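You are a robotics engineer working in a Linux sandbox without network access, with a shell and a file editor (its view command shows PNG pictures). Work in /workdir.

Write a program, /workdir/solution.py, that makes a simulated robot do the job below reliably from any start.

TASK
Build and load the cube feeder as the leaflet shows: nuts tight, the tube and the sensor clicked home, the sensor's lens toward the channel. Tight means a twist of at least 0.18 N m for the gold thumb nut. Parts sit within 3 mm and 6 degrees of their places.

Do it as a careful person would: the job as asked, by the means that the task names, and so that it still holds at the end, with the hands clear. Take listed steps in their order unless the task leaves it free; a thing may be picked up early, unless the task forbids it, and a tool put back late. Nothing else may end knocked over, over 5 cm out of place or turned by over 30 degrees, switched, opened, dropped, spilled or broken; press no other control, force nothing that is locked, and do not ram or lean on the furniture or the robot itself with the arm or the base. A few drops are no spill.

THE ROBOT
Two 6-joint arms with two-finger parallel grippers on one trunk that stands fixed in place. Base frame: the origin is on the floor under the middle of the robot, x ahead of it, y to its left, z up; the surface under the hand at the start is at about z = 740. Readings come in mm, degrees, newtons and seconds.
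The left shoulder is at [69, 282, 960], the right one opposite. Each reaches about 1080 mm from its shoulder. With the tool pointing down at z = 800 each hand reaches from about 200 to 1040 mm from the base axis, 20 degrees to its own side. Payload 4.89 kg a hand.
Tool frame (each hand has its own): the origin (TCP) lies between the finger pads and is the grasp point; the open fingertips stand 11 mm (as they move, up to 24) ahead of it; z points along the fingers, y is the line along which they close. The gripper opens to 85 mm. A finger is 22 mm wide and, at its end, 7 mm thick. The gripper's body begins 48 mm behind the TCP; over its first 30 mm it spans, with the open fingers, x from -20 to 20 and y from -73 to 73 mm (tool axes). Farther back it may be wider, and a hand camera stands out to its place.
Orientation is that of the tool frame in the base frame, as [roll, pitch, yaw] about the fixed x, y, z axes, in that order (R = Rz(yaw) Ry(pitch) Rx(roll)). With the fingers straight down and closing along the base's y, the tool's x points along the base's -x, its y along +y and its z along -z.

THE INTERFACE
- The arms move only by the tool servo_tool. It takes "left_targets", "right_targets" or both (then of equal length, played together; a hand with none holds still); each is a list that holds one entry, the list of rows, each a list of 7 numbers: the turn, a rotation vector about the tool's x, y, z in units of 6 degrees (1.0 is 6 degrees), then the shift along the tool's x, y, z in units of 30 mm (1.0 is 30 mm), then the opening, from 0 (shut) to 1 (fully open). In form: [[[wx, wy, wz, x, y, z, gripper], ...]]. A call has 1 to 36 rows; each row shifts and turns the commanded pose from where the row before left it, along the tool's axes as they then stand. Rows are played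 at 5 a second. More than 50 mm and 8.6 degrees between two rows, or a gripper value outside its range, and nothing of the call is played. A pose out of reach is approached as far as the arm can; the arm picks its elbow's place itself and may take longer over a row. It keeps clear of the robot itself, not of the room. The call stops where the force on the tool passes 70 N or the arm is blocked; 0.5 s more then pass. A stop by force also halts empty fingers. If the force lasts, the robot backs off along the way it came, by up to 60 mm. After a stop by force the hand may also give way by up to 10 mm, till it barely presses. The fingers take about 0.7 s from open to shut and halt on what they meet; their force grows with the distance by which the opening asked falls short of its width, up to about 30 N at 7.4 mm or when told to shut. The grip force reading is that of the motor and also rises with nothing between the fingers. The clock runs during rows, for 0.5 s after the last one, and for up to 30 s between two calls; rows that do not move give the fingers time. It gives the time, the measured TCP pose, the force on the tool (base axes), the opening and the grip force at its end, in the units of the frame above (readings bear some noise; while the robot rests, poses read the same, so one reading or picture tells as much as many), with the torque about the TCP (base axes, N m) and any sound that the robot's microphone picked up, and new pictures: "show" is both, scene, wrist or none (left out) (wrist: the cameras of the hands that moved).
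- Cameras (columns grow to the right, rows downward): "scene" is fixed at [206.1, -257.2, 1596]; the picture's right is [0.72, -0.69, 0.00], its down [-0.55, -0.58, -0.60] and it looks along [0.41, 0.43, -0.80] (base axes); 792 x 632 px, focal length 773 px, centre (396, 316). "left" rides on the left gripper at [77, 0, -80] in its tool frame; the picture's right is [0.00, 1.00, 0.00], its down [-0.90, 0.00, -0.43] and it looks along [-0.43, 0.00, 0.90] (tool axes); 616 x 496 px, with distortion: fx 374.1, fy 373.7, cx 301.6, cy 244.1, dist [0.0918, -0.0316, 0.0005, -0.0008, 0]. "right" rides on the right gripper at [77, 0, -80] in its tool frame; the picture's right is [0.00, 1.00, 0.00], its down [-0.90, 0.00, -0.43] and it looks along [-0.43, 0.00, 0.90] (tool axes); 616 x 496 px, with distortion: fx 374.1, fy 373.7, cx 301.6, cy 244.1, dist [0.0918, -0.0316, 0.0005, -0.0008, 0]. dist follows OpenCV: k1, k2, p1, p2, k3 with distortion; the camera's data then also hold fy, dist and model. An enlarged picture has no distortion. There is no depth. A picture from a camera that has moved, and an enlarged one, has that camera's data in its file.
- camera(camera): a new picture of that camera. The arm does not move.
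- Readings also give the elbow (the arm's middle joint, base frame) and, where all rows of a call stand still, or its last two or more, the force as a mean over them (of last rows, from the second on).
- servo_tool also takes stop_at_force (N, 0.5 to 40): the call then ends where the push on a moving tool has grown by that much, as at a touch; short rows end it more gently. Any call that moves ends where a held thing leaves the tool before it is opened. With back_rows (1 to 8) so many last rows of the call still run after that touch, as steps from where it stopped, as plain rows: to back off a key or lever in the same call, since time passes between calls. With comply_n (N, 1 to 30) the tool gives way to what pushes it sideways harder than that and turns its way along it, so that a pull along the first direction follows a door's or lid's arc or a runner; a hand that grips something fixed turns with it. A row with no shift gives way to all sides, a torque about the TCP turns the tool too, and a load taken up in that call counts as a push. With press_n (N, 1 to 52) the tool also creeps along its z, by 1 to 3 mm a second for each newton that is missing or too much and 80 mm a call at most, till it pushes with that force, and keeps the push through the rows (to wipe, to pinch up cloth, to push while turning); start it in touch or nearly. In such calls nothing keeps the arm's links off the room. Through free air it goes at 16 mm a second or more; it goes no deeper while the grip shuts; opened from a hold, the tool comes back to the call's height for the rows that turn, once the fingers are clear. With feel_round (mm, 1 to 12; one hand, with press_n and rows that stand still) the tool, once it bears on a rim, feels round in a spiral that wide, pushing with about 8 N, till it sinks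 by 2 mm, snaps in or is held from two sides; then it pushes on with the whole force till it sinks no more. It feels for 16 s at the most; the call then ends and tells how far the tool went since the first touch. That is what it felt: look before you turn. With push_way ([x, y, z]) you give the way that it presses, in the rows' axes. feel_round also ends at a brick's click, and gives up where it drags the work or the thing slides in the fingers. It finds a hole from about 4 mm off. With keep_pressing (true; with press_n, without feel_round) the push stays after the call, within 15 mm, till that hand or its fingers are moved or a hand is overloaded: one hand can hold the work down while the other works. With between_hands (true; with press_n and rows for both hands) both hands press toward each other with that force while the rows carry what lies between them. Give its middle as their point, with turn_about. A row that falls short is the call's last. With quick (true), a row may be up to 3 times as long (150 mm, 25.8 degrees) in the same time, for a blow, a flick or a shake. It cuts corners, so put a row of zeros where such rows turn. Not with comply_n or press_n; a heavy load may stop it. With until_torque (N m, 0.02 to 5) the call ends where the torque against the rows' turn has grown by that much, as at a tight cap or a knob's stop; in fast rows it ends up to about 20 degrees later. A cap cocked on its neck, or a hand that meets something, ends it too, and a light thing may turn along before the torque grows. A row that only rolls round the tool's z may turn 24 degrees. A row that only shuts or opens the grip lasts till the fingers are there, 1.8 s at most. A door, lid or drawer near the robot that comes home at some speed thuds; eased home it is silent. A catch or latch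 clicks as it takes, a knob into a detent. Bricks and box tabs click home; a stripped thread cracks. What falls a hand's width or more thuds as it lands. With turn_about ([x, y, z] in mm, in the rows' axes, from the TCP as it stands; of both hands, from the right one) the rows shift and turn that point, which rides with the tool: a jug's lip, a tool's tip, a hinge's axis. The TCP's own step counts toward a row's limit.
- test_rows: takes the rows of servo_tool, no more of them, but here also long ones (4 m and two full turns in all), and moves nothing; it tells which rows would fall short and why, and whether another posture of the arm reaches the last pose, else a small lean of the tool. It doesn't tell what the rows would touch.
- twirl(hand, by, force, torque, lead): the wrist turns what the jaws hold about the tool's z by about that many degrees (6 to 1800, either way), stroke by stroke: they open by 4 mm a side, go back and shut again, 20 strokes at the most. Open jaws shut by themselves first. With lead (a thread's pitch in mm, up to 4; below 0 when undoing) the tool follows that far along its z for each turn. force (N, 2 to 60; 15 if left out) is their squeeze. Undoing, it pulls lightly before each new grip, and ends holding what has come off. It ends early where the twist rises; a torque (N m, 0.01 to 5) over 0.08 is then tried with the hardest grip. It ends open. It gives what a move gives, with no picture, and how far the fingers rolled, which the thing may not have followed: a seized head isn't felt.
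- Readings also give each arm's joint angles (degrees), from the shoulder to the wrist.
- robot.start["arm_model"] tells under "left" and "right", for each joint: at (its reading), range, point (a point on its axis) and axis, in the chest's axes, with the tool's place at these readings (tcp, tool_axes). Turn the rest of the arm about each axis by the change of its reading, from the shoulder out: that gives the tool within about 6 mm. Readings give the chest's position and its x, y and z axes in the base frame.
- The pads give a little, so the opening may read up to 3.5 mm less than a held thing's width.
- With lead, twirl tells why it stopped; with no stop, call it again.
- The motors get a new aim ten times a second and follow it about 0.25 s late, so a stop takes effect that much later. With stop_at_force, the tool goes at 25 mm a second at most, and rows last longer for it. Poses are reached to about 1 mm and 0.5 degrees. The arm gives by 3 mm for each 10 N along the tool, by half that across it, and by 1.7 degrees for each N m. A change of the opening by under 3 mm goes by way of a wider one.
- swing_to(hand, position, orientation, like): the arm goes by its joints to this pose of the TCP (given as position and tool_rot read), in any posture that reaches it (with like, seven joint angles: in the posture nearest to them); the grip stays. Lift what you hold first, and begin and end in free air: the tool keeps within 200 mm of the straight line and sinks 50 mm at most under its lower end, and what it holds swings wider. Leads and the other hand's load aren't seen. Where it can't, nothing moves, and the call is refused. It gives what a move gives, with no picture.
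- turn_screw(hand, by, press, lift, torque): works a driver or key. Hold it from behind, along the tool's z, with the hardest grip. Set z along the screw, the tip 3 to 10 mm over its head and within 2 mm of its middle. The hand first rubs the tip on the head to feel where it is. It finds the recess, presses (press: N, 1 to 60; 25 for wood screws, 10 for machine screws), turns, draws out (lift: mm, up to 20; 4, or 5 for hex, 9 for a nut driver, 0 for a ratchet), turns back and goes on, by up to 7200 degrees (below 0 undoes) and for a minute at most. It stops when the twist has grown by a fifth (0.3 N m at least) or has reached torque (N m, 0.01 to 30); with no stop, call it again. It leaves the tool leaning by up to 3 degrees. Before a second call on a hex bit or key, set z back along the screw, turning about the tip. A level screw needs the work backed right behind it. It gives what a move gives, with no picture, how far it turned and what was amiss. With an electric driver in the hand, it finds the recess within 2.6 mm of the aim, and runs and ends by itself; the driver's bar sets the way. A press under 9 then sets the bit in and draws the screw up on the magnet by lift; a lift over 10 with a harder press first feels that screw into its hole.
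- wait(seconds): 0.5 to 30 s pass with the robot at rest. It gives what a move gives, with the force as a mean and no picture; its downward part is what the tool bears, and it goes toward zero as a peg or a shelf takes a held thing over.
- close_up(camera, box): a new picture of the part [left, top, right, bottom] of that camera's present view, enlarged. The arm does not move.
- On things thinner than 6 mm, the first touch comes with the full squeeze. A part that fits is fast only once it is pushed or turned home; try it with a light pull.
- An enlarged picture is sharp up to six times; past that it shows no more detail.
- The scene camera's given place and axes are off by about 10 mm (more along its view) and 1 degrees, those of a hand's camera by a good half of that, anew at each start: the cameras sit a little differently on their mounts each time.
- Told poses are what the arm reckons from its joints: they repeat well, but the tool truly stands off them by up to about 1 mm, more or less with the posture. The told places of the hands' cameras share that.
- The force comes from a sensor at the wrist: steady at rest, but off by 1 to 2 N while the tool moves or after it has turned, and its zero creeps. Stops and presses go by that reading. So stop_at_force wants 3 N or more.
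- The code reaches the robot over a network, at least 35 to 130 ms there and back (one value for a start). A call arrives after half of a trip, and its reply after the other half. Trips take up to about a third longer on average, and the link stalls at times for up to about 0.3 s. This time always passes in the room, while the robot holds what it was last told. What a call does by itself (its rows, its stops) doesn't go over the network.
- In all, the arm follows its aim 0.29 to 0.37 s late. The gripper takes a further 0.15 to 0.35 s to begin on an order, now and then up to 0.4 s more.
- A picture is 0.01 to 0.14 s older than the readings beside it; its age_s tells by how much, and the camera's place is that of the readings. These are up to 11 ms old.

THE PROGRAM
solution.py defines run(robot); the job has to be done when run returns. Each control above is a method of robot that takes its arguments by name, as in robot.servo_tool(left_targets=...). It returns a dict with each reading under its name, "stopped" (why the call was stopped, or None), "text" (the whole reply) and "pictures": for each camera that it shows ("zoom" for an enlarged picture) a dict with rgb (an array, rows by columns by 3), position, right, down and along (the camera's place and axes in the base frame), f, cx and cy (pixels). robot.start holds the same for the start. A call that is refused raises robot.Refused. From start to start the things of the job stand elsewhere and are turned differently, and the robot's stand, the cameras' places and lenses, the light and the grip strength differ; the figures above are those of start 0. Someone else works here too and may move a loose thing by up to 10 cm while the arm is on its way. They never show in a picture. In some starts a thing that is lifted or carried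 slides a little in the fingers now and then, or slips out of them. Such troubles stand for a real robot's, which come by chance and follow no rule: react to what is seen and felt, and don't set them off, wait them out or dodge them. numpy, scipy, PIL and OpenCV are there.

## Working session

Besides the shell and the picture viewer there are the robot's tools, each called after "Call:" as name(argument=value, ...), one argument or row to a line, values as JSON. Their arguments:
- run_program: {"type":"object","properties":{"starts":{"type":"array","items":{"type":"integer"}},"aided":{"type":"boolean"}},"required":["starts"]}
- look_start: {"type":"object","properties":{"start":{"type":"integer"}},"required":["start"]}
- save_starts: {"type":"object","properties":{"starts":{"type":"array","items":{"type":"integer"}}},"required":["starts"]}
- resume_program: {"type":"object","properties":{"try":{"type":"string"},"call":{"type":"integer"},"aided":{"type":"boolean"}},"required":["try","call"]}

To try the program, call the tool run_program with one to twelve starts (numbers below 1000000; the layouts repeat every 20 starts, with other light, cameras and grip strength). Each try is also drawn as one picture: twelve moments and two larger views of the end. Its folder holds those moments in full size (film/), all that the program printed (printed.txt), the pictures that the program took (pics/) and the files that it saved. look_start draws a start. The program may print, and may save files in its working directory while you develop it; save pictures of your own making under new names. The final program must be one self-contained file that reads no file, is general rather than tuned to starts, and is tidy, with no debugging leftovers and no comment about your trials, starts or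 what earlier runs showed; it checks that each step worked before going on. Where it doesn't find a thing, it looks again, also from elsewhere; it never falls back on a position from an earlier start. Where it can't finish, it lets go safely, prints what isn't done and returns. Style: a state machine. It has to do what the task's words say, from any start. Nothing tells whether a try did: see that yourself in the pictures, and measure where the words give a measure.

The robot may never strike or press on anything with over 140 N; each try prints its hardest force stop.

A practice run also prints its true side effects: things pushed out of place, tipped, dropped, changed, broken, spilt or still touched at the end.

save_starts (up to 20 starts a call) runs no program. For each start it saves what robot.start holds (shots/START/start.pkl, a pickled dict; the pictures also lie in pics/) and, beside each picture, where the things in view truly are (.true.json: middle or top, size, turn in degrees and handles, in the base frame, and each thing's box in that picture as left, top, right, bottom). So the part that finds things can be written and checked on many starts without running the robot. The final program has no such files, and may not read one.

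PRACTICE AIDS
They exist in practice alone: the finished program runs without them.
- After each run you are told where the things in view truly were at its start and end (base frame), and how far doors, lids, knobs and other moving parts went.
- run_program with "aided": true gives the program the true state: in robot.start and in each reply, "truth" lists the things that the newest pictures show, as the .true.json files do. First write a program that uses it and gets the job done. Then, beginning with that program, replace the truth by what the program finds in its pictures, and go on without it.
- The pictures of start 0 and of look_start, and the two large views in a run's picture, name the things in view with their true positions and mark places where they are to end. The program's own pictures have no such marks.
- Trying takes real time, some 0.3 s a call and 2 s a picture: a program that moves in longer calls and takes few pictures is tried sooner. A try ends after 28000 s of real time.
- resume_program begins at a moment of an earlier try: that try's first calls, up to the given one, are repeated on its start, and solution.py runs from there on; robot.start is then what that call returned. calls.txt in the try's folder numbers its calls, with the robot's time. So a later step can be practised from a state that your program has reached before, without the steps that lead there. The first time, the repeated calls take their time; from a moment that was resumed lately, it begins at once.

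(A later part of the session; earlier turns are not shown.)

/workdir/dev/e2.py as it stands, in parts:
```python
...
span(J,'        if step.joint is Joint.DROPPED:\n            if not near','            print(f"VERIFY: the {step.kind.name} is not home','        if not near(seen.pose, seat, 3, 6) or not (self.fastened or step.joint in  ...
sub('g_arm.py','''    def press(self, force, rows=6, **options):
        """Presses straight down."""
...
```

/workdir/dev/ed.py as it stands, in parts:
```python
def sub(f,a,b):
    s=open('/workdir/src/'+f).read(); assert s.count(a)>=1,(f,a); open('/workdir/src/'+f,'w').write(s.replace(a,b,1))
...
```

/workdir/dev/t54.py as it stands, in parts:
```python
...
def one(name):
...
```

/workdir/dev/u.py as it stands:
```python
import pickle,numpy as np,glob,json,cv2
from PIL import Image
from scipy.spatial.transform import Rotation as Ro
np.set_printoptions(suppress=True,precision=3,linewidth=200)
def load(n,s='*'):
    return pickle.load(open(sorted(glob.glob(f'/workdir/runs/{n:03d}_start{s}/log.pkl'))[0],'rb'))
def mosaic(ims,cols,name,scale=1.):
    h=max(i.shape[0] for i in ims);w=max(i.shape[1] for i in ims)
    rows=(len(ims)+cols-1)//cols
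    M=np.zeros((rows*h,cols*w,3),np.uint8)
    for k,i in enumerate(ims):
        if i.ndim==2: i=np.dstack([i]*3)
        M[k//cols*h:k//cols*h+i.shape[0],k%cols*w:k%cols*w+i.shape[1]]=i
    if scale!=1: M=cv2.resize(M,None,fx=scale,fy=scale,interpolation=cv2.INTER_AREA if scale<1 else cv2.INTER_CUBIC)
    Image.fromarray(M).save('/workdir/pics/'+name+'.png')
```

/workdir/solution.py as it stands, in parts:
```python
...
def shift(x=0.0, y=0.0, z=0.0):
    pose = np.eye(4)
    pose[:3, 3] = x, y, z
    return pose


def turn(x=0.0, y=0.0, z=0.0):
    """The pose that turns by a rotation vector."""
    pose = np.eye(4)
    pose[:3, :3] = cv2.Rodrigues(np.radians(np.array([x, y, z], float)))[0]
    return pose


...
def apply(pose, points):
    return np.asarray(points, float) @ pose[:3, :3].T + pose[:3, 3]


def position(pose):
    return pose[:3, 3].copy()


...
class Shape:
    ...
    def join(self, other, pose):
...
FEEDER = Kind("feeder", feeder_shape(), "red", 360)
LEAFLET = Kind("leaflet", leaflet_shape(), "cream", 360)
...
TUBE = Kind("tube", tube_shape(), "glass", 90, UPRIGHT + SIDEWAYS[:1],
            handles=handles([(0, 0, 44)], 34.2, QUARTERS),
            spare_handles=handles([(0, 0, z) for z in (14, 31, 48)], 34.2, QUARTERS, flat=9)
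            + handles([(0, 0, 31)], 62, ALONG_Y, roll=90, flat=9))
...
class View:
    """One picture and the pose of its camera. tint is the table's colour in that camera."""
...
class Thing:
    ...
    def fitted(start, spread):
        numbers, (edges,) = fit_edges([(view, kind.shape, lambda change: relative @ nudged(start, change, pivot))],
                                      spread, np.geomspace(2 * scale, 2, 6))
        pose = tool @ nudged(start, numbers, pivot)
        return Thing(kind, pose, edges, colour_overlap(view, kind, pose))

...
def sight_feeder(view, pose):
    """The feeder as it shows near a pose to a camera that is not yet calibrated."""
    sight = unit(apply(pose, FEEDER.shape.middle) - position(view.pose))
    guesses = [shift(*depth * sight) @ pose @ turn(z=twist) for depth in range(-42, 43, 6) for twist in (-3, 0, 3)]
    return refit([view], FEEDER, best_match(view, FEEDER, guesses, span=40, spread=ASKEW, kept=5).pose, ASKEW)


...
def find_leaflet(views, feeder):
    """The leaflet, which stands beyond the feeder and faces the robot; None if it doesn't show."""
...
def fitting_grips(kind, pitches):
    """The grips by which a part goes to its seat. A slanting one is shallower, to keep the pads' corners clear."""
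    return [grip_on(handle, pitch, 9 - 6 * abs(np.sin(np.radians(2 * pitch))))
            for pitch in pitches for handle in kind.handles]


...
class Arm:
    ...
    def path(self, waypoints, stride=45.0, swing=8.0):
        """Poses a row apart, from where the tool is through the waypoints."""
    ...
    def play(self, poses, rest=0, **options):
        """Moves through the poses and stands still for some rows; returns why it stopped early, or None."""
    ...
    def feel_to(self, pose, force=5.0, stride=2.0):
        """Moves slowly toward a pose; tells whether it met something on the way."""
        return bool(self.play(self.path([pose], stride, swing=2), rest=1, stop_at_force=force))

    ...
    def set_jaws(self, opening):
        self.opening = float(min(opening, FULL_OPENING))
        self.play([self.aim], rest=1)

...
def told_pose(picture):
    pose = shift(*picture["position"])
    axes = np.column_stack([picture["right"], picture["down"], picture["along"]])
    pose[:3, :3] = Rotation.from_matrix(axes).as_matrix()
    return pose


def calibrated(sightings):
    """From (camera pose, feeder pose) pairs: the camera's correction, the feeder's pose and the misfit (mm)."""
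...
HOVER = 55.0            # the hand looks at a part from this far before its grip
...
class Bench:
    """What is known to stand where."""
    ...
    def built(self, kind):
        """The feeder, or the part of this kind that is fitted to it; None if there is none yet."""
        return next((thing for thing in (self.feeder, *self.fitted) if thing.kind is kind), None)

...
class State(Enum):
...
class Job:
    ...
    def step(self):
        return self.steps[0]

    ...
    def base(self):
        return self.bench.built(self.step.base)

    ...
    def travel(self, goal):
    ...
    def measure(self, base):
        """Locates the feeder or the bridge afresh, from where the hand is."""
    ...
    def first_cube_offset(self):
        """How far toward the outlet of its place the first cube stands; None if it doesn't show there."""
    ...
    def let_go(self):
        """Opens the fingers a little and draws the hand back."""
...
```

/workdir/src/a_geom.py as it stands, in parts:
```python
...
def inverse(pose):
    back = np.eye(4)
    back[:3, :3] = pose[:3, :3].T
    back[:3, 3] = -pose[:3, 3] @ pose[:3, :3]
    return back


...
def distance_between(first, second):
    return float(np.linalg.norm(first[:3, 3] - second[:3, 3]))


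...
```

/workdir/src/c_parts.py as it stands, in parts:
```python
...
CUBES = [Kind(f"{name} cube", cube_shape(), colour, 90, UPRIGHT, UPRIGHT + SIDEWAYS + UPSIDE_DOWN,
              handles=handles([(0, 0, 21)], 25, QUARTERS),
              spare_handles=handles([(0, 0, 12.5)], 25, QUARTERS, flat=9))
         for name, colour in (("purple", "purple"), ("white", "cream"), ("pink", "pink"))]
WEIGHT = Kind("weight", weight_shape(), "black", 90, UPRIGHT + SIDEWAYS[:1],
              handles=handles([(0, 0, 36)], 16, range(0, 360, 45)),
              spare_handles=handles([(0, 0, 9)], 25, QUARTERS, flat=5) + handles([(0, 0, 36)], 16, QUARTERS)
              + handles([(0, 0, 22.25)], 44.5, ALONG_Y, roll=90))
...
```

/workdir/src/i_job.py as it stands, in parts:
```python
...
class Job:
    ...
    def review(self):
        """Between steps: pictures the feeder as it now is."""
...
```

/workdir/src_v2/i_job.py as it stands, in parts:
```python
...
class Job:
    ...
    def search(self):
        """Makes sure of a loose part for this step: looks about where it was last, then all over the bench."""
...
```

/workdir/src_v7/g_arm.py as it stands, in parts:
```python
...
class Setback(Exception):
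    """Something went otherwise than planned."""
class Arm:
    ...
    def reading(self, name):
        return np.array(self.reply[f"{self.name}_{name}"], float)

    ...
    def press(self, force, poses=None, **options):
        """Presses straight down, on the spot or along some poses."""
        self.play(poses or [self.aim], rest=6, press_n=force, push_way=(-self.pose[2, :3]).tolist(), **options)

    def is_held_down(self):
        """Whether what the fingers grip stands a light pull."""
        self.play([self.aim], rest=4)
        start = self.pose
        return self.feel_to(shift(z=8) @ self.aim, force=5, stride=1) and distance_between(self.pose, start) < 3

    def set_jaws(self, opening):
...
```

```bash
cd /workdir; cp -r src src_v8; sed -n 445,467p runs/043_start173/calls.txt | tr '\n' ';'; cat runs/043_start173/pics/015_zoom.json; ls runs/043_start173/pics | sed -n 1,50p | grep png | tr '\n' ' '; cat dev/ed.py; cat dev/ev.sh dev/tr.sh; head -12 dev/t62.py; grep -n "#DEV" src/*.py | cut -c1-170
```

```text
445 1213.6 s servo_tool;446 1214.0 s camera;447 1214.2 s close_up;448 1216.2 s servo_tool;449 1216.3 s camera;450 1216.6 s close_up;451 1219.0 s servo_tool;452 1219.1 s camera;453 1219.3 s close_up;454 1223.4 s servo_tool;455 1223.5 s camera;456 1227.5 s servo_tool;457 1227.6 s camera;458 1233.7 s servo_tool;459 1233.8 s camera;460 1237.8 s servo_tool;461 1237.9 s camera;462 1239.8 s servo_tool;463 1240.0 s close_up;464 1244.0 s servo_tool;465 1244.1 s close_up;466 1250.3 s servo_tool;467 1250.4 s close_up;{"position": [552.6, 159.5, 930.6], "right": [0.0049, 1.0, 0.001], "down": [0.493, -0.0033, 0.87], "along": [0.87, -0.0038, -0.4931], "f": 499.4, "cx": 309.4, "cy": 316.7, "age_s": 0.1}000_left.png 000_right.png 000_scene.png 003_left.png 006_left.png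 010_right.png 012_right.png 015_zoom.png 018_zoom.png 020_zoom.png 023_zoom.png 025_zoom.png 028_zoom.png 032_zoom.png 035_zoom.png 037_zoom.png 040_zoom.png 043_zoom.png 045_zoom.png 048_left.png 049_zoom.png 050_zoom.png 051_zoom.png 052_zoom.png 053_zoom.png def sub(f,a,b):
    s=open('/workdir/src/'+f).read(); assert s.count(a)>=1,(f,a); open('/workdir/src/'+f,'w').write(s.replace(a,b,1))
def span(f,a,z,b):
    s=open('/workdir/src/'+f).read(); i=s.index(a); j=s.index(z,i) if z else len(s); open('/workdir/src/'+f,'w').write(s[:i]+b+s[j:])
#!/bin/bash
# ev.sh RUN [from] [to]: events only
awk -v a=${2:-0} -v b=${3:-99999} '/^  #[0-9]+/{n=substr($1,2)+0} n>=a&&n<=b&&!/^  #|^==|^   (cal|base|held|centre|height|review|click)|^leaflet|track.* e(0\.[789]|1)|verify.* e(0\.[789]|1)/{sub(/^ +/,""); print n,$0}' /workdir/runs/$1/trace.txt | sed -E 's/([0-9]\.[0-9]{2})[0-9]+/\1/g; s/([0-9]{2})\.[0-9]*/\1/g; s/ +/ /g; s/ yaw / y/; s/ lean / L/; s/opening/o/; s/width/w/; s/no fit grip.*/no grip/' | cut -c1-110 | uniq
#!/bin/bash
# tr.sh RUN FROMCALL TOCALL
awk -v a=$2 -v b=$3 '/^  #[0-9]+/{n=substr($1,2)+0} /^== /{n=substr($3,2)+0} n>=a&&n<=b' /workdir/runs/$1/trace.txt | sed -E "s/\{'by[^}]*\}//; s/the twist at the wrist rose to the torque asked for/TQ/; s/stopped in row ([0-9]+) \([a-z]+ hand\): the (.{22}).*/stop \1 \2/; s/\{'stop[^}]*\}//; s/fingers rolled/roll/; s/ servo//; s/, / /g; s/^ +//" | cut -c1-170
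"""margins of the checks: t62.py GLOB..."""
import re,glob,sys,collections,numpy as np
D=collections.defaultdict(list)
for f in sum((sorted(glob.glob(f'/workdir/runs/{g}_*/trace.txt')) for g in sys.argv[1:]),[]):
    name=f.split('/')[-2].replace('start',''); L=open(f).read().splitlines()
    for i,l in enumerate(L):
        m=re.match(r'   (verify|track|held|base|review|cal) (?:face )?([a-z ]+) \[.* e([\d.]+) c([\d.]+)',l)
        if m:
            if m[1]=='verify':
                nxt=next(x for x in L[i:] if x.startswith(('done','VERIFY')))
                if not nxt.startswith('done'): continue
                o=re.findall(r'\[([^\]]+)\]',l)
src/d_view.py:102:        self.rows = rows[keep]  #DEV
src/e_find.py:137:    held_match.last = straight, swung, gain  #DEV
src/e_find.py:259:    print("leaflet merit", merit)  #DEV
src/h_bench.py:62:                print("   forget", thing.kind.name)  #DEV
src/h_bench.py:69:                    print("   seen", show(thing), close.shows(thing.corners).mean())  #DEV
src/i_job.py:77:        state = dev_resume(self, state)  #DEV
src/i_job.py:79:            dev_state(self, state)  #DEV
src/i_job.py:174:        print("   base", show(seen), np.round(position(seen.pose) - position(base.pose), 2))  #DEV
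src/i_job.py:183:        print("   held", show(seen), np.round(position(inverse(arm.pose) @ seen.pose) - position(self.held), 2), np.round(rotation_vector(inverse(arm.pos
src/i_job.py:196:            print("   foot", offset)  #DEV
src/i_job.py:215:        print("   clue", np.round(point, 1), len(views))  #DEV
src/i_job.py:218:            print("   located", show(seen), bench.room(seen.corners), seen.corners[:, 2].min())  #DEV
src/i_job.py:275:                print("   cal", show(seen))  #DEV
src/i_job.py:283:            print("   calibrated", arm.name, np.round(position(correction), 2), np.round(rotation_vector(correction), 2), np.round(position(pose), 2), he
src/i_job.py:315:        print("   review", show(seen), np.round(position(inverse(place) @ seen.pose), 2))  #DEV
src/i_job.py:435:        p = self.plan_now; print("   plan", p.arm.name, "pitch %.0f leans %.0f %.0f flaw %.1f width %.0f opening %d to %.0f" % (180 - lean(p.grip.pose), 
src/i_job.py:444:        print("   drag", arm.name, np.round(way), round(180 - lean(tool)))  #DEV
src/i_job.py:471:        print("   track", show(seen), np.round(position(seen.pose) - position(part.pose), 2))  #DEV
src/i_job.py:536:        print("   height", round(self.height, 2), np.round(position(inverse(self.seat) @ arm.pose @ self.held), 2))  #DEV
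src/i_job.py:542:            print("   height", round(self.height, 2), np.round(position(inverse(self.seat) @ arm.pose @ self.held), 2))  #DEV
src/i_job.py:553:        print("   click", arm.heard_click, round(self.height, 2))  #DEV
src/i_job.py:603:            print("   centre", np.round(position(inverse(self.seat) @ self.arm.pose @ self.held), 2), np.round(rotation_vector(self.arm.pose @ inverse(go
src/i_job.py:628:                print("   verify face", show(seen))  #DEV
src/i_job.py:636:                print("   verify", show(seen), np.round(position(inverse(seat) @ seen.pose), 2), np.round(rotation_vector(inverse(seat) @ seen.pose), 1),
```

```bash
cd /workdir/dev; cat > recal.py <<'E'
"""recal.py RUN START: camera corrections, feeder and leaflet from a final-build run's pictures -> RUN/state.pkl"""
import sys,os
from u import *
exec(open('/workdir/dev/final_043.py').read())
R=f'/workdir/runs/{sys.argv[1]}/pics/'
def V(f,tint,corr=np.eye(4)):
    p=json.load(open(f[:-4]+'.json')); lens=p.get('dist')
    return View(np.asarray(Image.open(f).convert('RGB'),np.float32),np.array([p['f'],p.get('fy') or p['f']]),np.array([p['cx'],p['cy']])-.5,None if lens is None else np.array(lens,float),told_pose(p)@corr,tint)
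fs=[f for f in sorted(glob.glob(R+'*.png')) if not os.path.basename(f).startswith('000')]
wide=fs[:4]; zs=[f for f in fs if 'zoom' in f][:12]
tints={n:np.median(np.asarray(Image.open(f).convert('RGB'),np.float32)[:248],axis=(0,1)) for n,f in (('left',wide[0]),('right',wide[2]))}
pose=shift(float(sys.argv[3]),float(sys.argv[4]),740)@turn(z=-90)
out={}
for n,zz in (('right',zs[:6]),('left',zs[6:])):
    S=[]
    for f in zz:
        v=V(f,tints[n]); s=sight_feeder(v,pose); S.append((v.pose,s.pose)); print(os.path.basename(f),round(s.edges,2))
    c,pose,m=calibrated(S); print(n,position(c),position(pose),m); out[n]=dict(correction=c,tint=tints[n])
views=[V(f,tints[n],out[n]['correction']) for f,n in zip(wide,('left','left','right','right'))]
out['feeder']=pose; out['leaflet']=find_leaflet(views,pose).pose
st=pickle.load(open(f'/workdir/shots/{sys.argv[2]}/start.pkl','rb'))
st.pop('truth',None)
st['pictures']={k:{a:(b.shape if a=='rgb' else b) for a,b in p.items()} for k,p in st['pictures'].items()}
out['start']=st
pickle.dump(out,open(f'/workdir/dev/state_{sys.argv[1]}.pkl','wb'))
E
python recal.py 043_start173 173 745 160; python recal.py 043_start171 171 645 60
cat > rebuild.py <<'E'
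"""rebuild.py RUN CALL NSTEPS_DONE ARM HOOKFILE"""
import sys,glob,pickle,base64,zlib
src=''.join(open(f).read() for f in sorted(glob.glob('/workdir/src/*.py')))+open('/workdir/dev/tap.py').read()
run,n,done,arm,hook=sys.argv[1:]
S=pickle.load(open(f'/workdir/dev/state_{run}.pkl','rb'))
blob=base64.b64encode(zlib.compress(pickle.dumps(dict(S,count=int(n),last={}))))
src+=f'''
RESUME=pickle.loads(zlib.decompress(base64.b64decode({blob!r})))
def dev_resume(job, state):
    for n,a in job.arms.items(): vars(a).update(RESUME[n])
    job.arm=job.arms[{arm!r}]
    job.bench=Bench(Thing(FEEDER,RESUME["feeder"]),Thing(LEAFLET,RESUME["leaflet"]))
    for _ in range({done}):
        job.bench.fitted.append(Thing(job.step.kind,job.seat)); job.steps.pop(0)
    return HOOK(job)
'''+open(hook).read()
open('/workdir/solution.py','w').write(src); compile(src,'solution.py','exec')
E
cat > x_wig.py <<'E'
def tell(job, what):
    r = job.robot.camera(camera=job.arm.name)
    t = r.get("truth")
    print(" T", what, str([x for x in (t if isinstance(t, list) else [t]) if "purple" in str(x) or "tube" in str(x) or "bridge" in str(x)])[:1500])

def HOOK(job):
    arm, bench = job.arm, job.bench
    tube = bench.built(TUBE)
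    plan = bench.plan([arm], tube, fitting_grips(TUBE, [0]), [tube.pose], lifted=False)
    tool = tube.pose @ plan.grip.pose
    arm.opening = plan.opening
    job.travel(tool @ shift(z=-HOVER))
    job.measure(job.base)
    tool = job.base.pose @ shift(z=8) @ plan.grip.pose
    tell(job, "before")
    arm.feel_to(tool, force=6, stride=5)
    arm.set_jaws(0)
    tell(job, "gripped")
    mid = arm.aim
    for r in (0.5, 1.0, 1.5, 2.2):
        for a in range(0, 360, 90):
            arm.play([arm.aim, shift(*apply(turn(z=a), (r, 0, 0))) @ mid], rest=3)
            tell(job, (r, a))
    arm.play([arm.aim, mid], rest=3)
    job.let_go()
    tell(job, "after")
    print(" off", job.first_cube_offset())
    return State.DONE
E
python rebuild.py 043_start173 466 6 left x_wig.py; ls ../runs/043_start173/pics | grep -E "^(49|50|51)" | grep png | tr '\n' ' '
```

```text
015_zoom.png 0.93
018_zoom.png 0.92
020_zoom.png 0.96
023_zoom.png 0.87
025_zoom.png 0.95
028_zoom.png 0.89
right [-3.823 -6.841  0.987] [746.979 158.814 742.54 ] 0.14512161724884118
032_zoom.png 0.91
035_zoom.png 0.95
037_zoom.png 0.95
040_zoom.png 0.94
043_zoom.png 0.95
045_zoom.png 0.93
left [ 1.461 -1.807  1.565] [744.639 159.562 739.733] 0.19252505955494473
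015_zoom.png 0.91
017_zoom.png 0.9
020_zoom.png 0.9
023_zoom.png 0.91
026_zoom.png 0.93
028_zoom.png 0.92
right [-4.032 -0.002  5.316] [646.337  60.071 741.299] 0.19612899045438886
032_zoom.png 0.93
035_zoom.png 0.93
037_zoom.png 0.93
040_zoom.png 0.93
043_zoom.png 0.94
045_zoom.png 0.92
left [-3.818 -2.584 -4.347] [645.163  59.849 739.968] 0.20565954483690288
495_left.png 496_zoom.png 498_left.png 499_zoom.png 501_left.png 502_zoom.png 504_left.png 506_left.png 508_left.png 510_left.png 512_zoom.png 514_zoom.png 516_zoom.png 
```

```bash
cd /workdir/dev; sed -i 's/^    job.measure(job.base)$/    job.measure(job.base); job.base.pose = moved_to(job.base.pose, (745.5, 159.5, 785))/' x_wig.py; python rebuild.py 043_start173 466 6 left x_wig.py
```

```text
(no output)
```

Call:
resume_program(
  try="043_start173",
  call=466,
  aided=true,
)

```text
start 173: the program ran to its end; ended at 1305 s after 51 calls; force stops 0; side effects: none; picture: runs/045_start173/film.png
truly, at the start (base frame, mm): blue pusher middle [527.0, 433.0, 765.0], turned -121.0 degrees; orange bridge middle [824.0, 451.0, 751.0], turned -177.0 degrees; purple cube middle [627.0, 114.0, 752.0], turned -142.0 degrees; white cube middle [595.0, 212.0, 752.0], turned -168.0 degrees; pink cube middle [526.0, 83.0, 752.0], turned 53.0 degrees; steel weight middle [636.0, -109.0, 762.0], turned 13.0 degrees; gold thumb nut middle [752.0, -281.0, 747.0], turned -44.0 degrees; gold thumb nut middle [793.0, -69.0, 747.0], turned -124.0 degrees; magazine tube middle [733.0, -223.0, 771.0], turned -68.0 degrees; green sensor middle [634.0, 494.0, 762.0], turned -120.0 degrees; sensor stand middle [715.0, 505.0, 748.0], turned -90.0 degrees
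truly, at the end (base frame, mm): steel weight middle [636.0, -109.0, 762.0], turned 13.0 degrees; sensor stand middle [715.0, 505.0, 748.0], turned -90.0 degrees; feeder leaflet middle [1028.0, 205.0, 873.0], turned -89.0 degrees; scrap tray middle [765.0, 700.0, 751.0], turned -93.0 degrees
done 0 real 66 s {'servo_tool': 46, 'camera': 18, 'close_up': 2}
```

```bash
cd /workdir; ls runs | tail -4; for r in runs/04[45]_start173; do echo $r; ls $r; done; cut -c1-420 runs/045_start173/trace.txt | head -12
```

```text
043_start174
043_start175
043_start176
045_start173
runs/045_start173
calls.txt
film
film.png
log.pkl
pics
printed.txt
solution.py
trace.txt
  #467 servo l n16  t1254 p[745.1, 159.2, 905.9] r[-179.8, -0.1, 180.0] f[0.6, 0.6, 0.1] tz0.00 w58.4 g0 
   base bridge [744.6 159.6 795.7] yaw -90.0 lean 0.0 e0.00 c0.00 [-0.  0.  0.]
 T before [{'name': 'orange bridge', 'centre': [746.0, 160.0, 796.0], 'size': [50.0, 140.0, 22.0], 'yaw': 90.0, 'tilt': 0, 'foot_top_z': [785.0, 807.0]}, {'name': 'purple cube', 'centre': [746.0, 159.0, 804.0], 'size': [25.0, 25.0, 25.0], 'yaw': -180.0, 'tilt': 7, 'foot_top_z': [790.0, 818.0]}, {'name': 'magazine tube', 'centre': [746.0, 159.0, 824.0], 'size': [34.0, 34.0, 62.0], 'yaw': -180.0, 'tilt': 180, 'foot_top
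  #470 servo l n12 {'stop_at_force': 6} t1258 p[746.4, 159.6, 851.0] r[-179.8, -0.1, 180.0] f[-0.5, 0.7, -0.1] tz0.02 w58.4 g0 
  #471 servo l n1  t1260 p[746.4, 159.7, 851.1] r[-179.8, -0.1, 180.0] f[-0.4, 0.2, 0.3] tz0.02 w34.0 g22 
 T gripped [{'name': 'orange bridge', 'centre': [746.0, 160.0, 796.0], 'size': [50.0, 140.0, 22.0], 'yaw': 90.0, 'tilt': 0, 'foot_top_z': [785.0, 807.0]}, {'name': 'purple cube', 'centre': [746.0, 159.0, 804.0], 'size': [25.0, 25.0, 25.0], 'yaw': -180.0, 'tilt': 7, 'foot_top_z': [790.0, 818.0]}, {'name': 'magazine tube', 'centre': [746.0, 159.0, 824.0], 'size': [34.0, 34.0, 62.0], 'yaw': -180.0, 'tilt': 180, 'foot_to
  #473 servo l n4  t1262 p[746.4, 159.7, 851.1] r[-179.8, -0.1, 180.0] f[-0.2, 0.2, 0.2] tz0.02 w34.0 g22 
 T (0.5, 0) [{'name': 'orange bridge', 'centre': [746.0, 160.0, 796.0], 'size': [50.0, 140.0, 22.0], 'yaw': 90.0, 'tilt': 0, 'foot_top_z': [785.0, 807.0]}, {'name': 'purple cube', 'centre': [746.0, 159.0, 804.0], 'size': [25.0, 25.0, 25.0], 'yaw': -180.0, 'tilt': 7, 'foot_top_z': [790.0, 818.0]}, {'name': 'magazine tube', 'centre': [746.0, 159.0, 824.0], 'size': [34.0, 34.0, 62.0], 'yaw': -180.0, 'tilt': 180, 'foot_t
  #475 servo l n4  t1264 p[746.4, 159.7, 851.1] r[-179.8, -0.1, 180.0] f[-0.3, 0.0, -0.2] tz0.02 w34.0 g22 
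 T (0.5, 90) [{'name': 'orange bridge', 'centre': [746.0, 160.0, 796.0], 'size': [50.0, 140.0, 22.0], 'yaw': 90.0, 'tilt': 0, 'foot_top_z': [785.0, 807.0]}, {'name': 'purple cube', 'centre': [746.0, 159.0, 804.0], 'size': [25.0, 25.0, 25.0], 'yaw': -180.0, 'tilt': 7, 'foot_top_z': [790.0, 818.0]}, {'name': 'magazine tube', 'centre': [746.0, 159.0, 824.0], 'size': [34.0, 34.0, 62.0], 'yaw': -180.0, 'tilt': 180, 'foot_
  #477 servo l n4  t1265 p[745.9, 160.0, 851.2] r[-179.8, 0.1, -180.0] f[2.4, -0.8, -0.4] tz0.02 w34.0 g21 
 T (0.5, 180) [{'name': 'orange bridge', 'centre': [746.0, 160.0, 796.0], 'size': [50.0, 140.0, 22.0], 'yaw': 90.0, 'tilt': 0, 'foot_top_z': [785.0, 807.0]}, {'name': 'purple cube', 'centre': [745.0, 159.0, 804.0], 'size': [25.0, 25.0, 25.0], 'yaw': -180.0, 'tilt': 7, 'foot_top_z': [790.0, 818.0]}, {'name': 'magazine tube', 'centre': [745.0, 160.0, 824.0], 'size': [34.0, 34.0, 62.0], 'yaw': -180.0, 'tilt': 180, 'foot
```

```bash
cd /workdir; cat > dev/tw.py <<'E'
import re,sys
for l in open(f'/workdir/runs/{sys.argv[1]}/trace.txt'):
    l=l.rstrip()
    if l.startswith(' T'):
        print(l[:l.index('[{')] if '[{' in l else l, [(m[0][:3],m[1].replace('.0',''),m[2],m[3]) for m in re.findall(r"'name': '([^']*)', 'centre': \[([^\]]*)\].*?'yaw': ([-\d.]+), 'tilt': (\d+)",l)])
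    else: print(l[:170])
E
python dev/tw.py 045_start173
```

```text
  #467 servo l n16  t1254 p[745.1, 159.2, 905.9] r[-179.8, -0.1, 180.0] f[0.6, 0.6, 0.1] tz0.00 w58.4 g0
   base bridge [744.6 159.6 795.7] yaw -90.0 lean 0.0 e0.00 c0.00 [-0.  0.  0.]
 T before  [('ora', '746, 160, 796', '90.0', '0'), ('pur', '746, 159, 804', '-180.0', '7'), ('mag', '746, 159, 824', '-180.0', '180')]
  #470 servo l n12 {'stop_at_force': 6} t1258 p[746.4, 159.6, 851.0] r[-179.8, -0.1, 180.0] f[-0.5, 0.7, -0.1] tz0.02 w58.4 g0
  #471 servo l n1  t1260 p[746.4, 159.7, 851.1] r[-179.8, -0.1, 180.0] f[-0.4, 0.2, 0.3] tz0.02 w34.0 g22
 T gripped  [('ora', '746, 160, 796', '90.0', '0'), ('pur', '746, 159, 804', '-180.0', '7'), ('mag', '746, 159, 824', '-180.0', '180')]
  #473 servo l n4  t1262 p[746.4, 159.7, 851.1] r[-179.8, -0.1, 180.0] f[-0.2, 0.2, 0.2] tz0.02 w34.0 g22
 T (0.5, 0)  [('ora', '746, 160, 796', '90.0', '0'), ('pur', '746, 159, 804', '-180.0', '7'), ('mag', '746, 159, 824', '-180.0', '180')]
  #475 servo l n4  t1264 p[746.4, 159.7, 851.1] r[-179.8, -0.1, 180.0] f[-0.3, 0.0, -0.2] tz0.02 w34.0 g22
 T (0.5, 90)  [('ora', '746, 160, 796', '90.0', '0'), ('pur', '746, 159, 804', '-180.0', '7'), ('mag', '746, 159, 824', '-180.0', '180')]
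  #477 servo l n4  t1265 p[745.9, 160.0, 851.2] r[-179.8, 0.1, -180.0] f[2.4, -0.8, -0.4] tz0.02 w34.0 g21
 T (0.5, 180)  [('ora', '746, 160, 796', '90.0', '0'), ('pur', '745, 159, 804', '-180.0', '7'), ('mag', '745, 160, 824', '-180.0', '180')]
  #479 servo l n4  t1267 p[746.0, 159.5, 851.2] r[-179.9, 0.0, -180.0] f[2.0, 1.6, -0.4] tz0.02 w34.0 g22
 T (0.5, 270)  [('ora', '746, 160, 796', '90.0', '0'), ('pur', '745, 159, 804', '-180.0', '7'), ('mag', '745, 159, 824', '-180.0', '180')]
  #481 servo l n4  t1269 p[746.7, 159.5, 851.1] r[-179.9, -0.1, 180.0] f[-0.5, 0.5, 0.2] tz0.02 w34.0 g22
 T (1.0, 0)  [('ora', '746, 160, 796', '90.0', '0'), ('pur', '746, 159, 804', '-180.0', '7'), ('mag', '746, 159, 824', '-180.0', '180')]
  #483 servo l n4  t1270 p[746.2, 160.6, 851.0] r[-179.8, -0.1, 180.0] f[0.1, 0.4, 0.2] tz-0.01 w34.0 g22
 T (1.0, 90)  [('ora', '746, 160, 796', '90.0', '0'), ('pur', '746, 159, 804', '-180.0', '7'), ('mag', '746, 160, 824', '-180.0', '180')]
  #485 servo l n4  t1272 p[745.8, 159.7, 851.2] r[-179.9, 0.2, 180.0] f[3.8, 1.2, -0.2] tz0.00 w34.0 g22
 T (1.0, 180)  [('ora', '746, 160, 796', '90.0', '0'), ('pur', '745, 159, 804', '-180.0', '6'), ('mag', '745, 160, 824', '-180.0', '180')]
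  #487 servo l n4  t1274 p[745.8, 159.2, 851.4] r[179.7, -0.1, 180.0] f[2.0, 1.8, -0.4] tz0.00 w34.0 g22
 T (1.0, 270)  [('ora', '746, 160, 796', '90.0', '0'), ('pur', '745, 159, 804', '-180.0', '7'), ('mag', '746, 159, 824', '-180.0', '180')]
  #489 servo l n4  t1276 p[747.3, 159.5, 851.4] r[-180.0, -0.3, 180.0] f[-0.8, -0.6, -0.1] tz0.00 w34.0 g22
 T (1.5, 0)  [('ora', '746, 160, 796', '90.0', '0'), ('pur', '746, 159, 770', '180.0', '0'), ('mag', '747, 160, 824', '-180.0', '180')]
  #491 servo l n4  t1277 p[746.1, 160.4, 851.5] r[-179.8, -0.2, 180.0] f[-0.1, -3.1, 0.1] tz0.01 w34.0 g21
 T (1.5, 90)  [('ora', '746, 160, 796', '90.0', '0'), ('pur', '746, 159, 770', '180.0', '0'), ('mag', '746, 160, 824', '-180.0', '180')]
  #493 servo l n4  t1279 p[745.6, 160.3, 851.4] r[-179.9, 0.3, -179.9] f[3.8, -0.5, -0.4] tz-0.01 w34.0 g22
 T (1.5, 180)  [('ora', '746, 160, 796', '90.0', '0'), ('pur', '746, 159, 770', '180.0', '0'), ('mag', '745, 160, 824', '-180.0', '179')]
  #495 servo l n4  t1281 p[746.0, 159.2, 851.3] r[179.9, 0.0, -179.9] f[0.2, 2.6, 0.9] tz-0.01 w34.0 g22
 T (1.5, 270)  [('ora', '746, 160, 796', '90.0', '0'), ('pur', '746, 159, 770', '180.0', '0'), ('mag', '746, 159, 824', '-180.0', '180')]
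  #497 servo l n4  t1282 p[747.2, 159.4, 851.2] r[-180.0, -0.3, -180.0] f[-2.3, 2.4, 1.3] tz-0.01 w34.0 g22
 T (2.2, 0)  [('ora', '746, 160, 796', '90.0', '0'), ('pur', '746, 159, 770', '180.0', '0'), ('mag', '747, 159, 824', '-180.0', '180')]
  #499 servo l n4  t1284 p[745.9, 160.6, 851.3] r[-179.7, 0.0, -179.9] f[0.5, -1.5, -0.5] tz0.00 w34.0 g22
 T (2.2, 90)  [('ora', '746, 160, 796', '90.0', '0'), ('pur', '746, 159, 770', '180.0', '0'), ('mag', '745, 160, 824', '-180.0', '180')]
  #501 servo l n4  t1286 p[745.5, 160.1, 851.4] r[-180.0, 0.4, -179.9] f[4.4, 0.3, 0.3] tz-0.02 w34.0 g22
 T (2.2, 180)  [('ora', '746, 160, 796', '90.0', '0'), ('pur', '746, 159, 770', '180.0', '0'), ('mag', '745, 160, 824', '-180.0', '179')]
  #503 servo l n4  t1288 p[745.9, 159.1, 851.4] r[179.7, 0.0, -179.9] f[0.8, 4.0, 1.4] tz-0.02 w34.0 g22
 T (2.2, 270)  [('ora', '746, 160, 796', '90.0', '0'), ('pur', '746, 159, 770', '180.0', '0'), ('mag', '746, 159, 824', '-180.0', '179')]
  #505 servo l n4  t1289 p[746.0, 159.4, 851.2] r[-179.9, -0.1, -179.9] f[0.9, 2.5, 2.1] tz-0.03 w34.0 g22
  #506 servo l n5  t1292 p[745.5, 158.5, 850.0] r[-179.9, -0.2, -179.9] f[-0.6, -0.4, -0.3] tz-0.02 w44.4 g0
  #507 servo l n6  t1294 p[745.5, 159.0, 905.2] r[-179.9, -0.2, -179.9] f[-0.7, 0.3, -1.0] tz-0.03 w44.4 g0
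 T after  [('ora', '746, 160, 796', '90.0', '0'), ('pur', '746, 159, 770', '180.0', '0'), ('mag', '746, 159, 824', '-180.0', '180')]
  #509 servo l n20  t1299 p[597.6, 320.7, 980.2] r[-179.8, 39.7, -90.1] f[-1.6, -1.7, -1.1] tz-0.20 w84.8 g0
   base feeder [744.6 159.6 771.6] yaw -90.0 lean 0.0 e0.00 c0.00 [0. 0. 0.]
   foot None
  #512 servo l n6  t1301 p[595.8, 340.0, 949.6] r[-180.0, 30.0, -90.1] f[-1.2, -2.0, -1.4] tz-0.14 w84.8 g0
   base feeder [744.6 159.6 771.6] yaw -90.0 lean 0.0 e0.00 c0.00 [ 0.01 -0.   -0.  ]
   foot None
  #515 servo l n8  t1304 p[643.0, 353.2, 979.2] r[179.8, 40.1, -105.1] f[-2.5, -1.8, -1.3] tz-0.22 w84.8 g0
   base feeder [744.6 159.6 771.6] yaw -90.0 lean 0.0 e0.00 c0.00 [0. 0. 0.]
   foot None
 off None
```

```bash
cd /workdir; sed -n 399,415p runs/043_start173/calls.txt | tr '\n' ';'; echo; grep -h "^   click" runs/*/trace.txt | awk '{print $2}' | sort | uniq -c; for f in $(grep -l "^   click False" runs/*/trace.txt); do echo $f; grep -B2 -A4 "^   click False" $f | cut -c1-230; done | head -120
```

```text
399 1136.8 s close_up;400 1141.8 s servo_tool;401 1142.0 s close_up;402 1142.5 s camera;403 1144.0 s servo_tool;404 1145.8 s servo_tool;405 1145.9 s close_up;406 1150.7 s servo_tool;407 1150.8 s close_up;408 1153.2 s servo_tool;409 1154.8 s servo_tool;410 1155.9 s servo_tool;411 1158.5 s servo_tool;412 1160.4 s servo_tool;413 1162.4 s servo_tool;414 1162.6 s camera;415 1162.8 s close_up;
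      6 False
    216 True
runs/023_start17/trace.txt
== CLICK @559 tube
  #560 servo l n6 {'press_n': 20.0} t1328 p[655.4, 61.0, 854.4] r[-179.8, -30.1, 179.4] f[-3.4, 1.6, 21.7] tz0.01 w34.6 g29 
   click False 0.51
  #561 servo l n17 {'stop_at_force': 4} t1329 p[655.4, 61.0, 854.5] r[-179.8, -30.0, 179.4] f[-0.4, -0.2, 0.0] tz0.02 w34.6 g30 stopped in row 1 (left hand): the force on the tool changed by as much as was asked; the commanded pos
== RELEASE @561 tube
  #562 servo l n5  t1332 p[655.2, 61.4, 853.9] r[-179.8, -30.0, 179.4] f[-0.2, 0.1, 0.1] tz0.01 w44.5 g0 
  #563 servo l n6  t1334 p[683.0, 61.5, 895.9] r[-179.8, -30.0, 179.4] f[-0.3, 0.2, -0.8] tz-0.01 w44.5 g0 
runs/025_start47/trace.txt
== CLICK @742 tube
  #743 servo r n6 {'press_n': 20.0} t2302 p[695.3, 10.4, 852.2] r[179.7, 0.0, 180.0] f[-3.8, -2.3, 17.8] tz0.00 w34.0 g30 
   click False 0.53
  #744 servo r n17 {'stop_at_force': 4} t2303 p[695.3, 10.6, 852.3] r[179.9, 0.0, 180.0] f[-0.4, 0.2, 1.0] tz0.01 w34.0 g30 stopped in row 3 (right hand): the force on the tool changed by as much as was asked; the commanded pose n
== RELEASE @744 tube
  #745 servo r n5  t2306 p[695.3, 10.6, 852.2] r[179.9, 0.0, 180.0] f[0.1, -0.6, -0.2] tz0.01 w44.5 g0 
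  #746 servo r n6  t2307 p[695.3, 10.5, 907.0] r[179.9, 0.0, 180.0] f[-0.2, 0.1, -0.5] tz-0.01 w44.5 g0 
runs/028_start57/trace.txt
== CLICK @554 tube
  #555 servo l n6 {'press_n': 20.0} t1308 p[644.9, 59.5, 852.1] r[-180.0, 0.2, 180.0] f[-3.8, 2.6, 21.8] tz0.02 w34.0 g25 
   click False 0.16
  #556 servo l n4  t1309 p[644.9, 59.4, 852.1] r[-180.0, 0.3, 180.0] f[-3.9, 2.5, 21.5] tz0.02 w34.0 g24 
  #557 servo l n9 {'stop_at_force': 5} t1310 p[644.9, 59.4, 852.2] r[-180.0, 0.3, 180.0] f[-0.3, 0.2, 1.6] tz0.01 w34.0 g24 stopped in row 3 (left hand): the force on the tool changed by as much as was asked; the commanded pose no
== RELEASE @557 tube
  #558 servo l n5  t1313 p[644.8, 59.4, 852.1] r[-180.0, 0.3, 179.9] f[-0.5, -0.2, 0.4] tz0.00 w44.4 g0 
runs/037_start64/trace.txt
== CLICK @482 tube
  #483 servo l n6 {'press_n': 20.0} t1488 p[746.5, 59.1, 851.3] r[-179.9, -0.2, -179.4] f[-4.6, 1.9, 19.9] tz0.01 w34.0 g25 
   click False -0.13
  #484 servo l n4  t1490 p[746.6, 59.1, 851.3] r[-179.9, -0.2, -179.4] f[-4.3, 1.6, 19.8] tz0.01 w34.0 g25 
  #485 servo l n9 {'stop_at_force': 5} t1491 p[746.7, 59.2, 851.4] r[-179.8, -0.3, -179.4] f[0.3, -0.1, 1.1] tz-0.02 w34.0 g25 stopped in row 2 (left hand): the force on the tool changed by as much as was asked; the commanded pose
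== RELEASE @485 tube
  #486 servo l n5  t1494 p[746.6, 59.3, 851.3] r[-179.8, -0.3, -179.4] f[0.2, 0.0, 0.5] tz0.00 w44.5 g0 
runs/037_start65/trace.txt
== CLICK @601 tube
  #602 servo l n6 {'press_n': 20.0} t1680 p[745.9, 110.1, 852.0] r[179.8, -0.1, -179.9] f[-4.9, 1.5, 19.6] tz0.01 w34.1 g29 
   click False 0.67
  #603 servo l n4  t1682 p[746.0, 110.1, 852.0] r[179.8, 0.0, -179.9] f[-4.3, 1.7, 19.9] tz-0.01 w34.1 g29 
  #604 servo l n9 {'stop_at_force': 5} t1683 p[746.1, 110.1, 852.0] r[179.9, -0.1, -179.9] f[0.2, -0.3, 1.0] tz-0.01 w34.1 g29 stopped in row 3 (left hand): the force on the tool changed by as much as was asked; the commanded pose
== RELEASE @604 tube
  #605 servo l n5  t1686 p[746.0, 110.2, 852.0] r[179.9, -0.1, -179.9] f[0.1, 0.2, 0.0] tz0.00 w44.0 g0 
runs/037_start66/trace.txt
== CLICK @504 tube
  #505 servo r n6 {'press_n': 20.0} t1180 p[645.8, 59.9, 852.1] r[179.8, 0.1, -179.8] f[-4.4, -3.0, 20.4] tz0.01 w34.0 g21 
   click False 0.42
  #506 servo r n4  t1181 p[645.9, 59.9, 852.1] r[179.8, 0.2, -179.8] f[-3.9, -2.8, 19.7] tz0.02 w34.0 g21 
  #507 servo r n9 {'stop_at_force': 5} t1182 p[645.8, 59.9, 852.2] r[179.8, 0.2, -179.8] f[-0.4, 0.2, 1.1] tz-0.01 w34.0 g21 stopped in row 2 (right hand): the force on the tool changed by as much as was asked; the commanded pose 
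== RELEASE @507 tube
  #508 servo r n5  t1185 p[645.7, 59.9, 852.0] r[179.8, 0.2, -179.8] f[-0.2, 0.5, -0.2] tz-0.02 w44.0 g0 
```

```bash
cd /workdir/dev; cat > t70.py <<'E'
from u import *
import os,re,collections
C=collections.Counter()
for d in sorted(glob.glob('/workdir/runs/0[2-4]*')):
    if not os.path.exists(d+'/trace.txt'): continue
    T=open(d+'/trace.txt').read()
    m=re.findall(r'== CLICK @(\d+) tube\n[^\n]*\n   click (\w+)',T)
    if not m: continue
    L=pickle.load(open(d+'/log.pkl','rb'))
    for n,c in m:
        tilt=next((x['tilt'] for k,_,_,r in L['calls'] if k>int(n) for x in (r.get('truth') or []) if isinstance(x,dict) and 'tube' in x['name']),None)
        C[c,None if tilt is None else round(tilt/90)*90]+=1
        if c=='False' or (tilt or 0)>20: print(d[-14:],n,c,tilt)
print(C)
E
python t70.py
python - <<'E'
import glob,re
# final builds: press, still, pull, loosen, back, travel = 6 servo calls in a row before camera+close_up
for d in sorted(glob.glob('/workdir/runs/04[03]_*')):
    s=''.join({'servo_tool':'s','camera':'c','close_up':'z','twirl':'t'}[l.split()[3]] for l in open(d+'/calls.txt'))
    P=open(d+'/printed.txt').read()
    print(d[-12:],[(m.start()+2) for m in re.finditer(r'zsssssscz',s)],[l for l in P.splitlines() if 'tube' in l and not l.startswith('done')][:3], 'slip before tube' if re.search(r'second nut tight\n[A-Z]',P) else '')
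E
```

```text
ns/023_start17 559 False 180
ns/025_start47 742 False 180
ns/028_start57 554 False 180
ns/037_start64 482 False 180
ns/037_start65 601 False 180
ns/037_start66 504 False 180
Counter({('True', 0): 53, ('True', None): 24, ('False', 180): 6})
040_start131 [] [] 
040_start132 [] [] 
040_start133 [] [] 
040_start134 [] [] 
040_start135 [] [] 
040_start136 [] [] 
040_start137 [] [] 
040_start138 [] [] 
040_start139 [] [] 
040_start140 [] [] 
040_start141 [] [] 
040_start142 [] [] 
043_start165 [] [] 
043_start166 [] [] 
043_start167 [] [] 
043_start168 [] [] 
043_start169 [] [] 
043_start170 [] [] 
043_start171 [] [] 
043_start172 [] [] 
043_start173 [408] ['VERIFY: the tube is not at its seat', 'GRASP: the tube is no longer where it was', 'not done: purple cube in the tube; white cube in the tube; pink cube in the tube; weight on the cubes'] slip before tube
043_start174 [] [] 
043_start175 [] [] 
043_start176 [] [] 
```

```bash
cd /workdir; awk '{if($4=="twirl")printf "%s:%.0f ", $1, $2-p; p=$2}' runs/043_start171/calls.txt; echo; for r in 165 166 167 168 169 170 172 174 175 176; do awk '{if($4=="twirl")printf "%.0f ", $2-p; p=$2}' runs/043_start$r/calls.txt; echo; done; grep -h -A9 "== TIGHTEN" runs/042_start153/trace.txt | cut -c1-330 | head -12;  python - <<'E'
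import glob,re,collections
rows=[]
for f in sorted(glob.glob('/workdir/runs/0[34]*/trace.txt')):
    if int(f.split('/')[-2][:3])<36: continue
    T=open(f).read()
    for m in re.finditer(r'== TIGHTEN.*?\n(.*?)\n(?===|TIGHTEN)',T,re.S):
        tw=re.findall(r"twirl (\w).*?'by': (\d+).*?'torque': ([\d.]+)\}(.*)",m[1])
        if len(tw)>2: print(f.split('/')[-2],[(a,t[:5],re.search(r'rolled: *(-?[\d.]+)',x)[1],'T' if 'torque asked' in x else '-') for a,b,t,x in tw])
        rows.append(len(tw))
print(collections.Counter(rows))
E
```

```text
147:63 149:64 151:35 153:20 155:16 157:19 159:22 185:63 187:63 189:35 191:10 193:23 195:19 197:15 199:18 201:24 203:19 205:15 221:12 223:18 225:23 227:19 229:15 231:19 233:23 235:18 237:24 253:13 255:18 257:23 259:19 261:23 263:20 265:23 267:19 269:15 286:21 288:10 290:14 
65 65 36 10 14 64 64 36 10 22 
64 64 35 16 14 64 65 35 14 14 
66 64 35 15 14 66 64 36 14 14 
63 62 34 29 14 62 62 35 20 22 
62 63 34 20 14 63 63 35 20 16 19 14 
65 63 36 14 14 63 64 35 14 14 
63 63 34 14 14 64 64 34 14 14 
62 62 34 14 14 63 62 35 14 14 
63 62 36 22 14 62 63 34 15 14 
65 64 36 14 14 64 63 35 15 14 
036_start123 [('r', '0.32', '150.0', '-'), ('r', '0.22', '16.0', 'T'), ('r', '0.32', '150.0', '-'), ('r', '0.215', '27.0', 'T'), ('r', '0.32', '150.0', '-'), ('r', '0.21', '40.0', '-'), ('r', '0.32', '150.0', '-'), ('r', '0.205', '0.0', 'T')]
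036_start126 [('r', '0.32', '150.0', '-'), ('r', '0.22', '16.0', 'T'), ('r', '0.32', '150.0', '-'), ('r', '0.215', '0.0', 'T')]
036_start129 [('r', '0.32', '9.0', 'T'), ('r', '0.22', '40.0', '-'), ('r', '0.32', '50.0', 'T'), ('r', '0.215', '0.0', 'T')]
037_start62 [('r', '0.32', '150.0', '-'), ('r', '0.22', '40.0', '-'), ('r', '0.32', '150.0', '-'), ('r', '0.215', '0.0', 'T')]
037_start62 [('r', '0.32', '150.0', '-'), ('r', '0.22', '16.0', 'T'), ('r', '0.32', '150.0', '-'), ('r', '0.215', '0.0', 'T')]
037_start63 [('r', '0.32', '150.0', '-'), ('r', '0.22', '40.0', '-'), ('r', '0.32', '150.0', '-'), ('r', '0.215', '40.0', '-'), ('r', '0.32', '150.0', '-'), ('r', '0.21', '40.0', '-'), ('r', '0.32', '150.0', '-'), ('r', '0.205', '1.0', 'T')]
037_start63 [('l', '0.32', '150.0', '-'), ('l', '0.22', '20.0', 'T'), ('l', '0.32', '150.0', '-'), ('l', '0.215', '40.0', '-'), ('l', '0.32', '150.0', '-'), ('l', '0.21', '19.0', 'T'), ('l', '0.32', '150.0', '-'), ('l', '0.205', '0.0', 'T')]
037_start64 [('r', '0.32', '150.0', '-'), ('r', '0.22', '20.0', 'T'), ('r', '0.32', '150.0', '-'), ('r', '0.215', '0.0', 'T')]
037_start66 [('l', '0.32', '150.0', '-'), ('l', '0.22', '40.0', '-'), ('l', '0.32', '150.0', '-'), ('l', '0.215', '1.0', 'T')]
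037_start68 [('r', '0.32', '150.0', '-'), ('r', '0.22', '20.0', 'T'), ('r', '0.32', '150.0', '-'), ('r', '0.215', '31.0', 'T'), ('r', '0.32', '150.0', '-'), ('r', '0.21', '40.0', '-'), ('r', '0.32', '150.0', '-'), ('r', '0.205', '40.0', '-')]
037_start69 [('r', '0.32', '150.0', '-'), ('r', '0.22', '16.0', 'T'), ('r', '0.32', '150.0', '-'), ('r', '0.215', '0.0', 'T')]
041_start143 [('r', '0.32', '150.0', '-'), ('r', '0.22', '40.0', '-'), ('r', '0.32', '150.0', '-'), ('r', '0.215', '1.0', 'T')]
Counter({2: 80, 4: 8, 8: 4})grep: runs/042_start153/trace.txt: No such file or directory
```

```bash
cd /workdir/dev; python - <<'E'
from ed import *
sub('g_arm.py','''        """Whether what the fingers grip stands a light pull."""
        self.play([self.aim], rest=4)
        start = self.pose
        return self.feel_to(shift(z=8) @ self.aim, force=5, stride=1) and distance_between(self.pose, start) < 3
''','''        """Whether what the fingers grip stands a light pull. Any push is eased off first, or it would count as one."""
        self.press(1)
        if self.reading("force")[2] > 3:
            raise Setback("the push doesn't ease off")
        start = self.pose
        return self.feel_to(shift(z=8) @ self.aim, force=7, stride=1) and distance_between(self.pose, start) < 3
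''')
s=open('rebuild.py').read()
s=s.replace("for n,a in job.arms.items(): vars(a).update(RESUME[n])","""for n,a in job.arms.items():
        vars(a).update(RESUME[n]); now=a.reply; a.reply=RESUME["start"]; a.mount=inverse(a.pose)@told_pose(a.first_picture); a.reply=now""")
open('rebuild.py','w').write(s)
E
cat > x_over.py <<'E'
def HOOK(job):
    job.steps = job.steps[:1]
    job.review()
    job.measure(job.bench.feeder); job.measure(job.base)
    job.bench.loose += [Thing(TUBE, job.seat), Thing(CUBES[1], shift(595, 212, 740) @ turn(z=-168)), Thing(CUBES[2], shift(526, 83, 740) @ turn(z=53)), Thing(WEIGHT, shift(636, -109, 740) @ turn(z=13))]
    return State.CHOOSE
E
python rebuild.py 043_start173 466 5 left x_over.py
```

```text
(no output)
```

Call:
resume_program(
  try="043_start173",
  call=466,
  aided=true,
)

```text
start 173: the program ran to its end; ended at 1800 s after 158 calls; force stops 0; side effects: none; picture: runs/046_start173/film.png
truly, at the start (base frame, mm): blue pusher middle [527.0, 433.0, 765.0], turned -121.0 degrees; orange bridge middle [824.0, 451.0, 751.0], turned -177.0 degrees; purple cube middle [627.0, 114.0, 752.0], turned -142.0 degrees; white cube middle [595.0, 212.0, 752.0], turned -168.0 degrees; pink cube middle [526.0, 83.0, 752.0], turned 53.0 degrees; steel weight middle [636.0, -109.0, 762.0], turned 13.0 degrees; gold thumb nut middle [752.0, -281.0, 747.0], turned -44.0 degrees; gold thumb nut middle [793.0, -69.0, 747.0], turned -124.0 degrees; magazine tube middle [733.0, -223.0, 771.0], turned -68.0 degrees; green sensor middle [634.0, 494.0, 762.0], turned -120.0 degrees; sensor stand middle [715.0, 505.0, 748.0], turned -90.0 degrees
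truly, at the end (base frame, mm): blue pusher middle [745.0, 210.0, 783.0], turned -90.0 degrees; orange bridge middle [746.0, 160.0, 796.0], turned 90.0 degrees; purple cube middle [745.0, 159.0, 802.0], turned -180.0 degrees; white cube middle [595.0, 212.0, 752.0], turned -168.0 degrees; pink cube middle [526.0, 83.0, 752.0], turned 53.0 degrees; steel weight middle [636.0, -109.0, 762.0], turned 13.0 degrees; gold thumb nut middle [801.0, 160.0, 800.0], turned 48.0 degrees; gold thumb nut middle [689.0, 160.0, 800.0], turned -122.0 degrees; magazine tube middle [750.0, 159.0, 829.0], turned -180.0 degrees; green sensor middle [793.0, 85.0, 772.0], turned -90.0 degrees; sensor stand middle [715.0, 505.0, 748.0], turned -90.0 degrees
done 0 real 1081 s {'servo_tool': 282, 'camera': 28, 'close_up': 30}
CLICK: the tube didn't click, so it is turned over x1; the tube doesn't show anywhere x1
```

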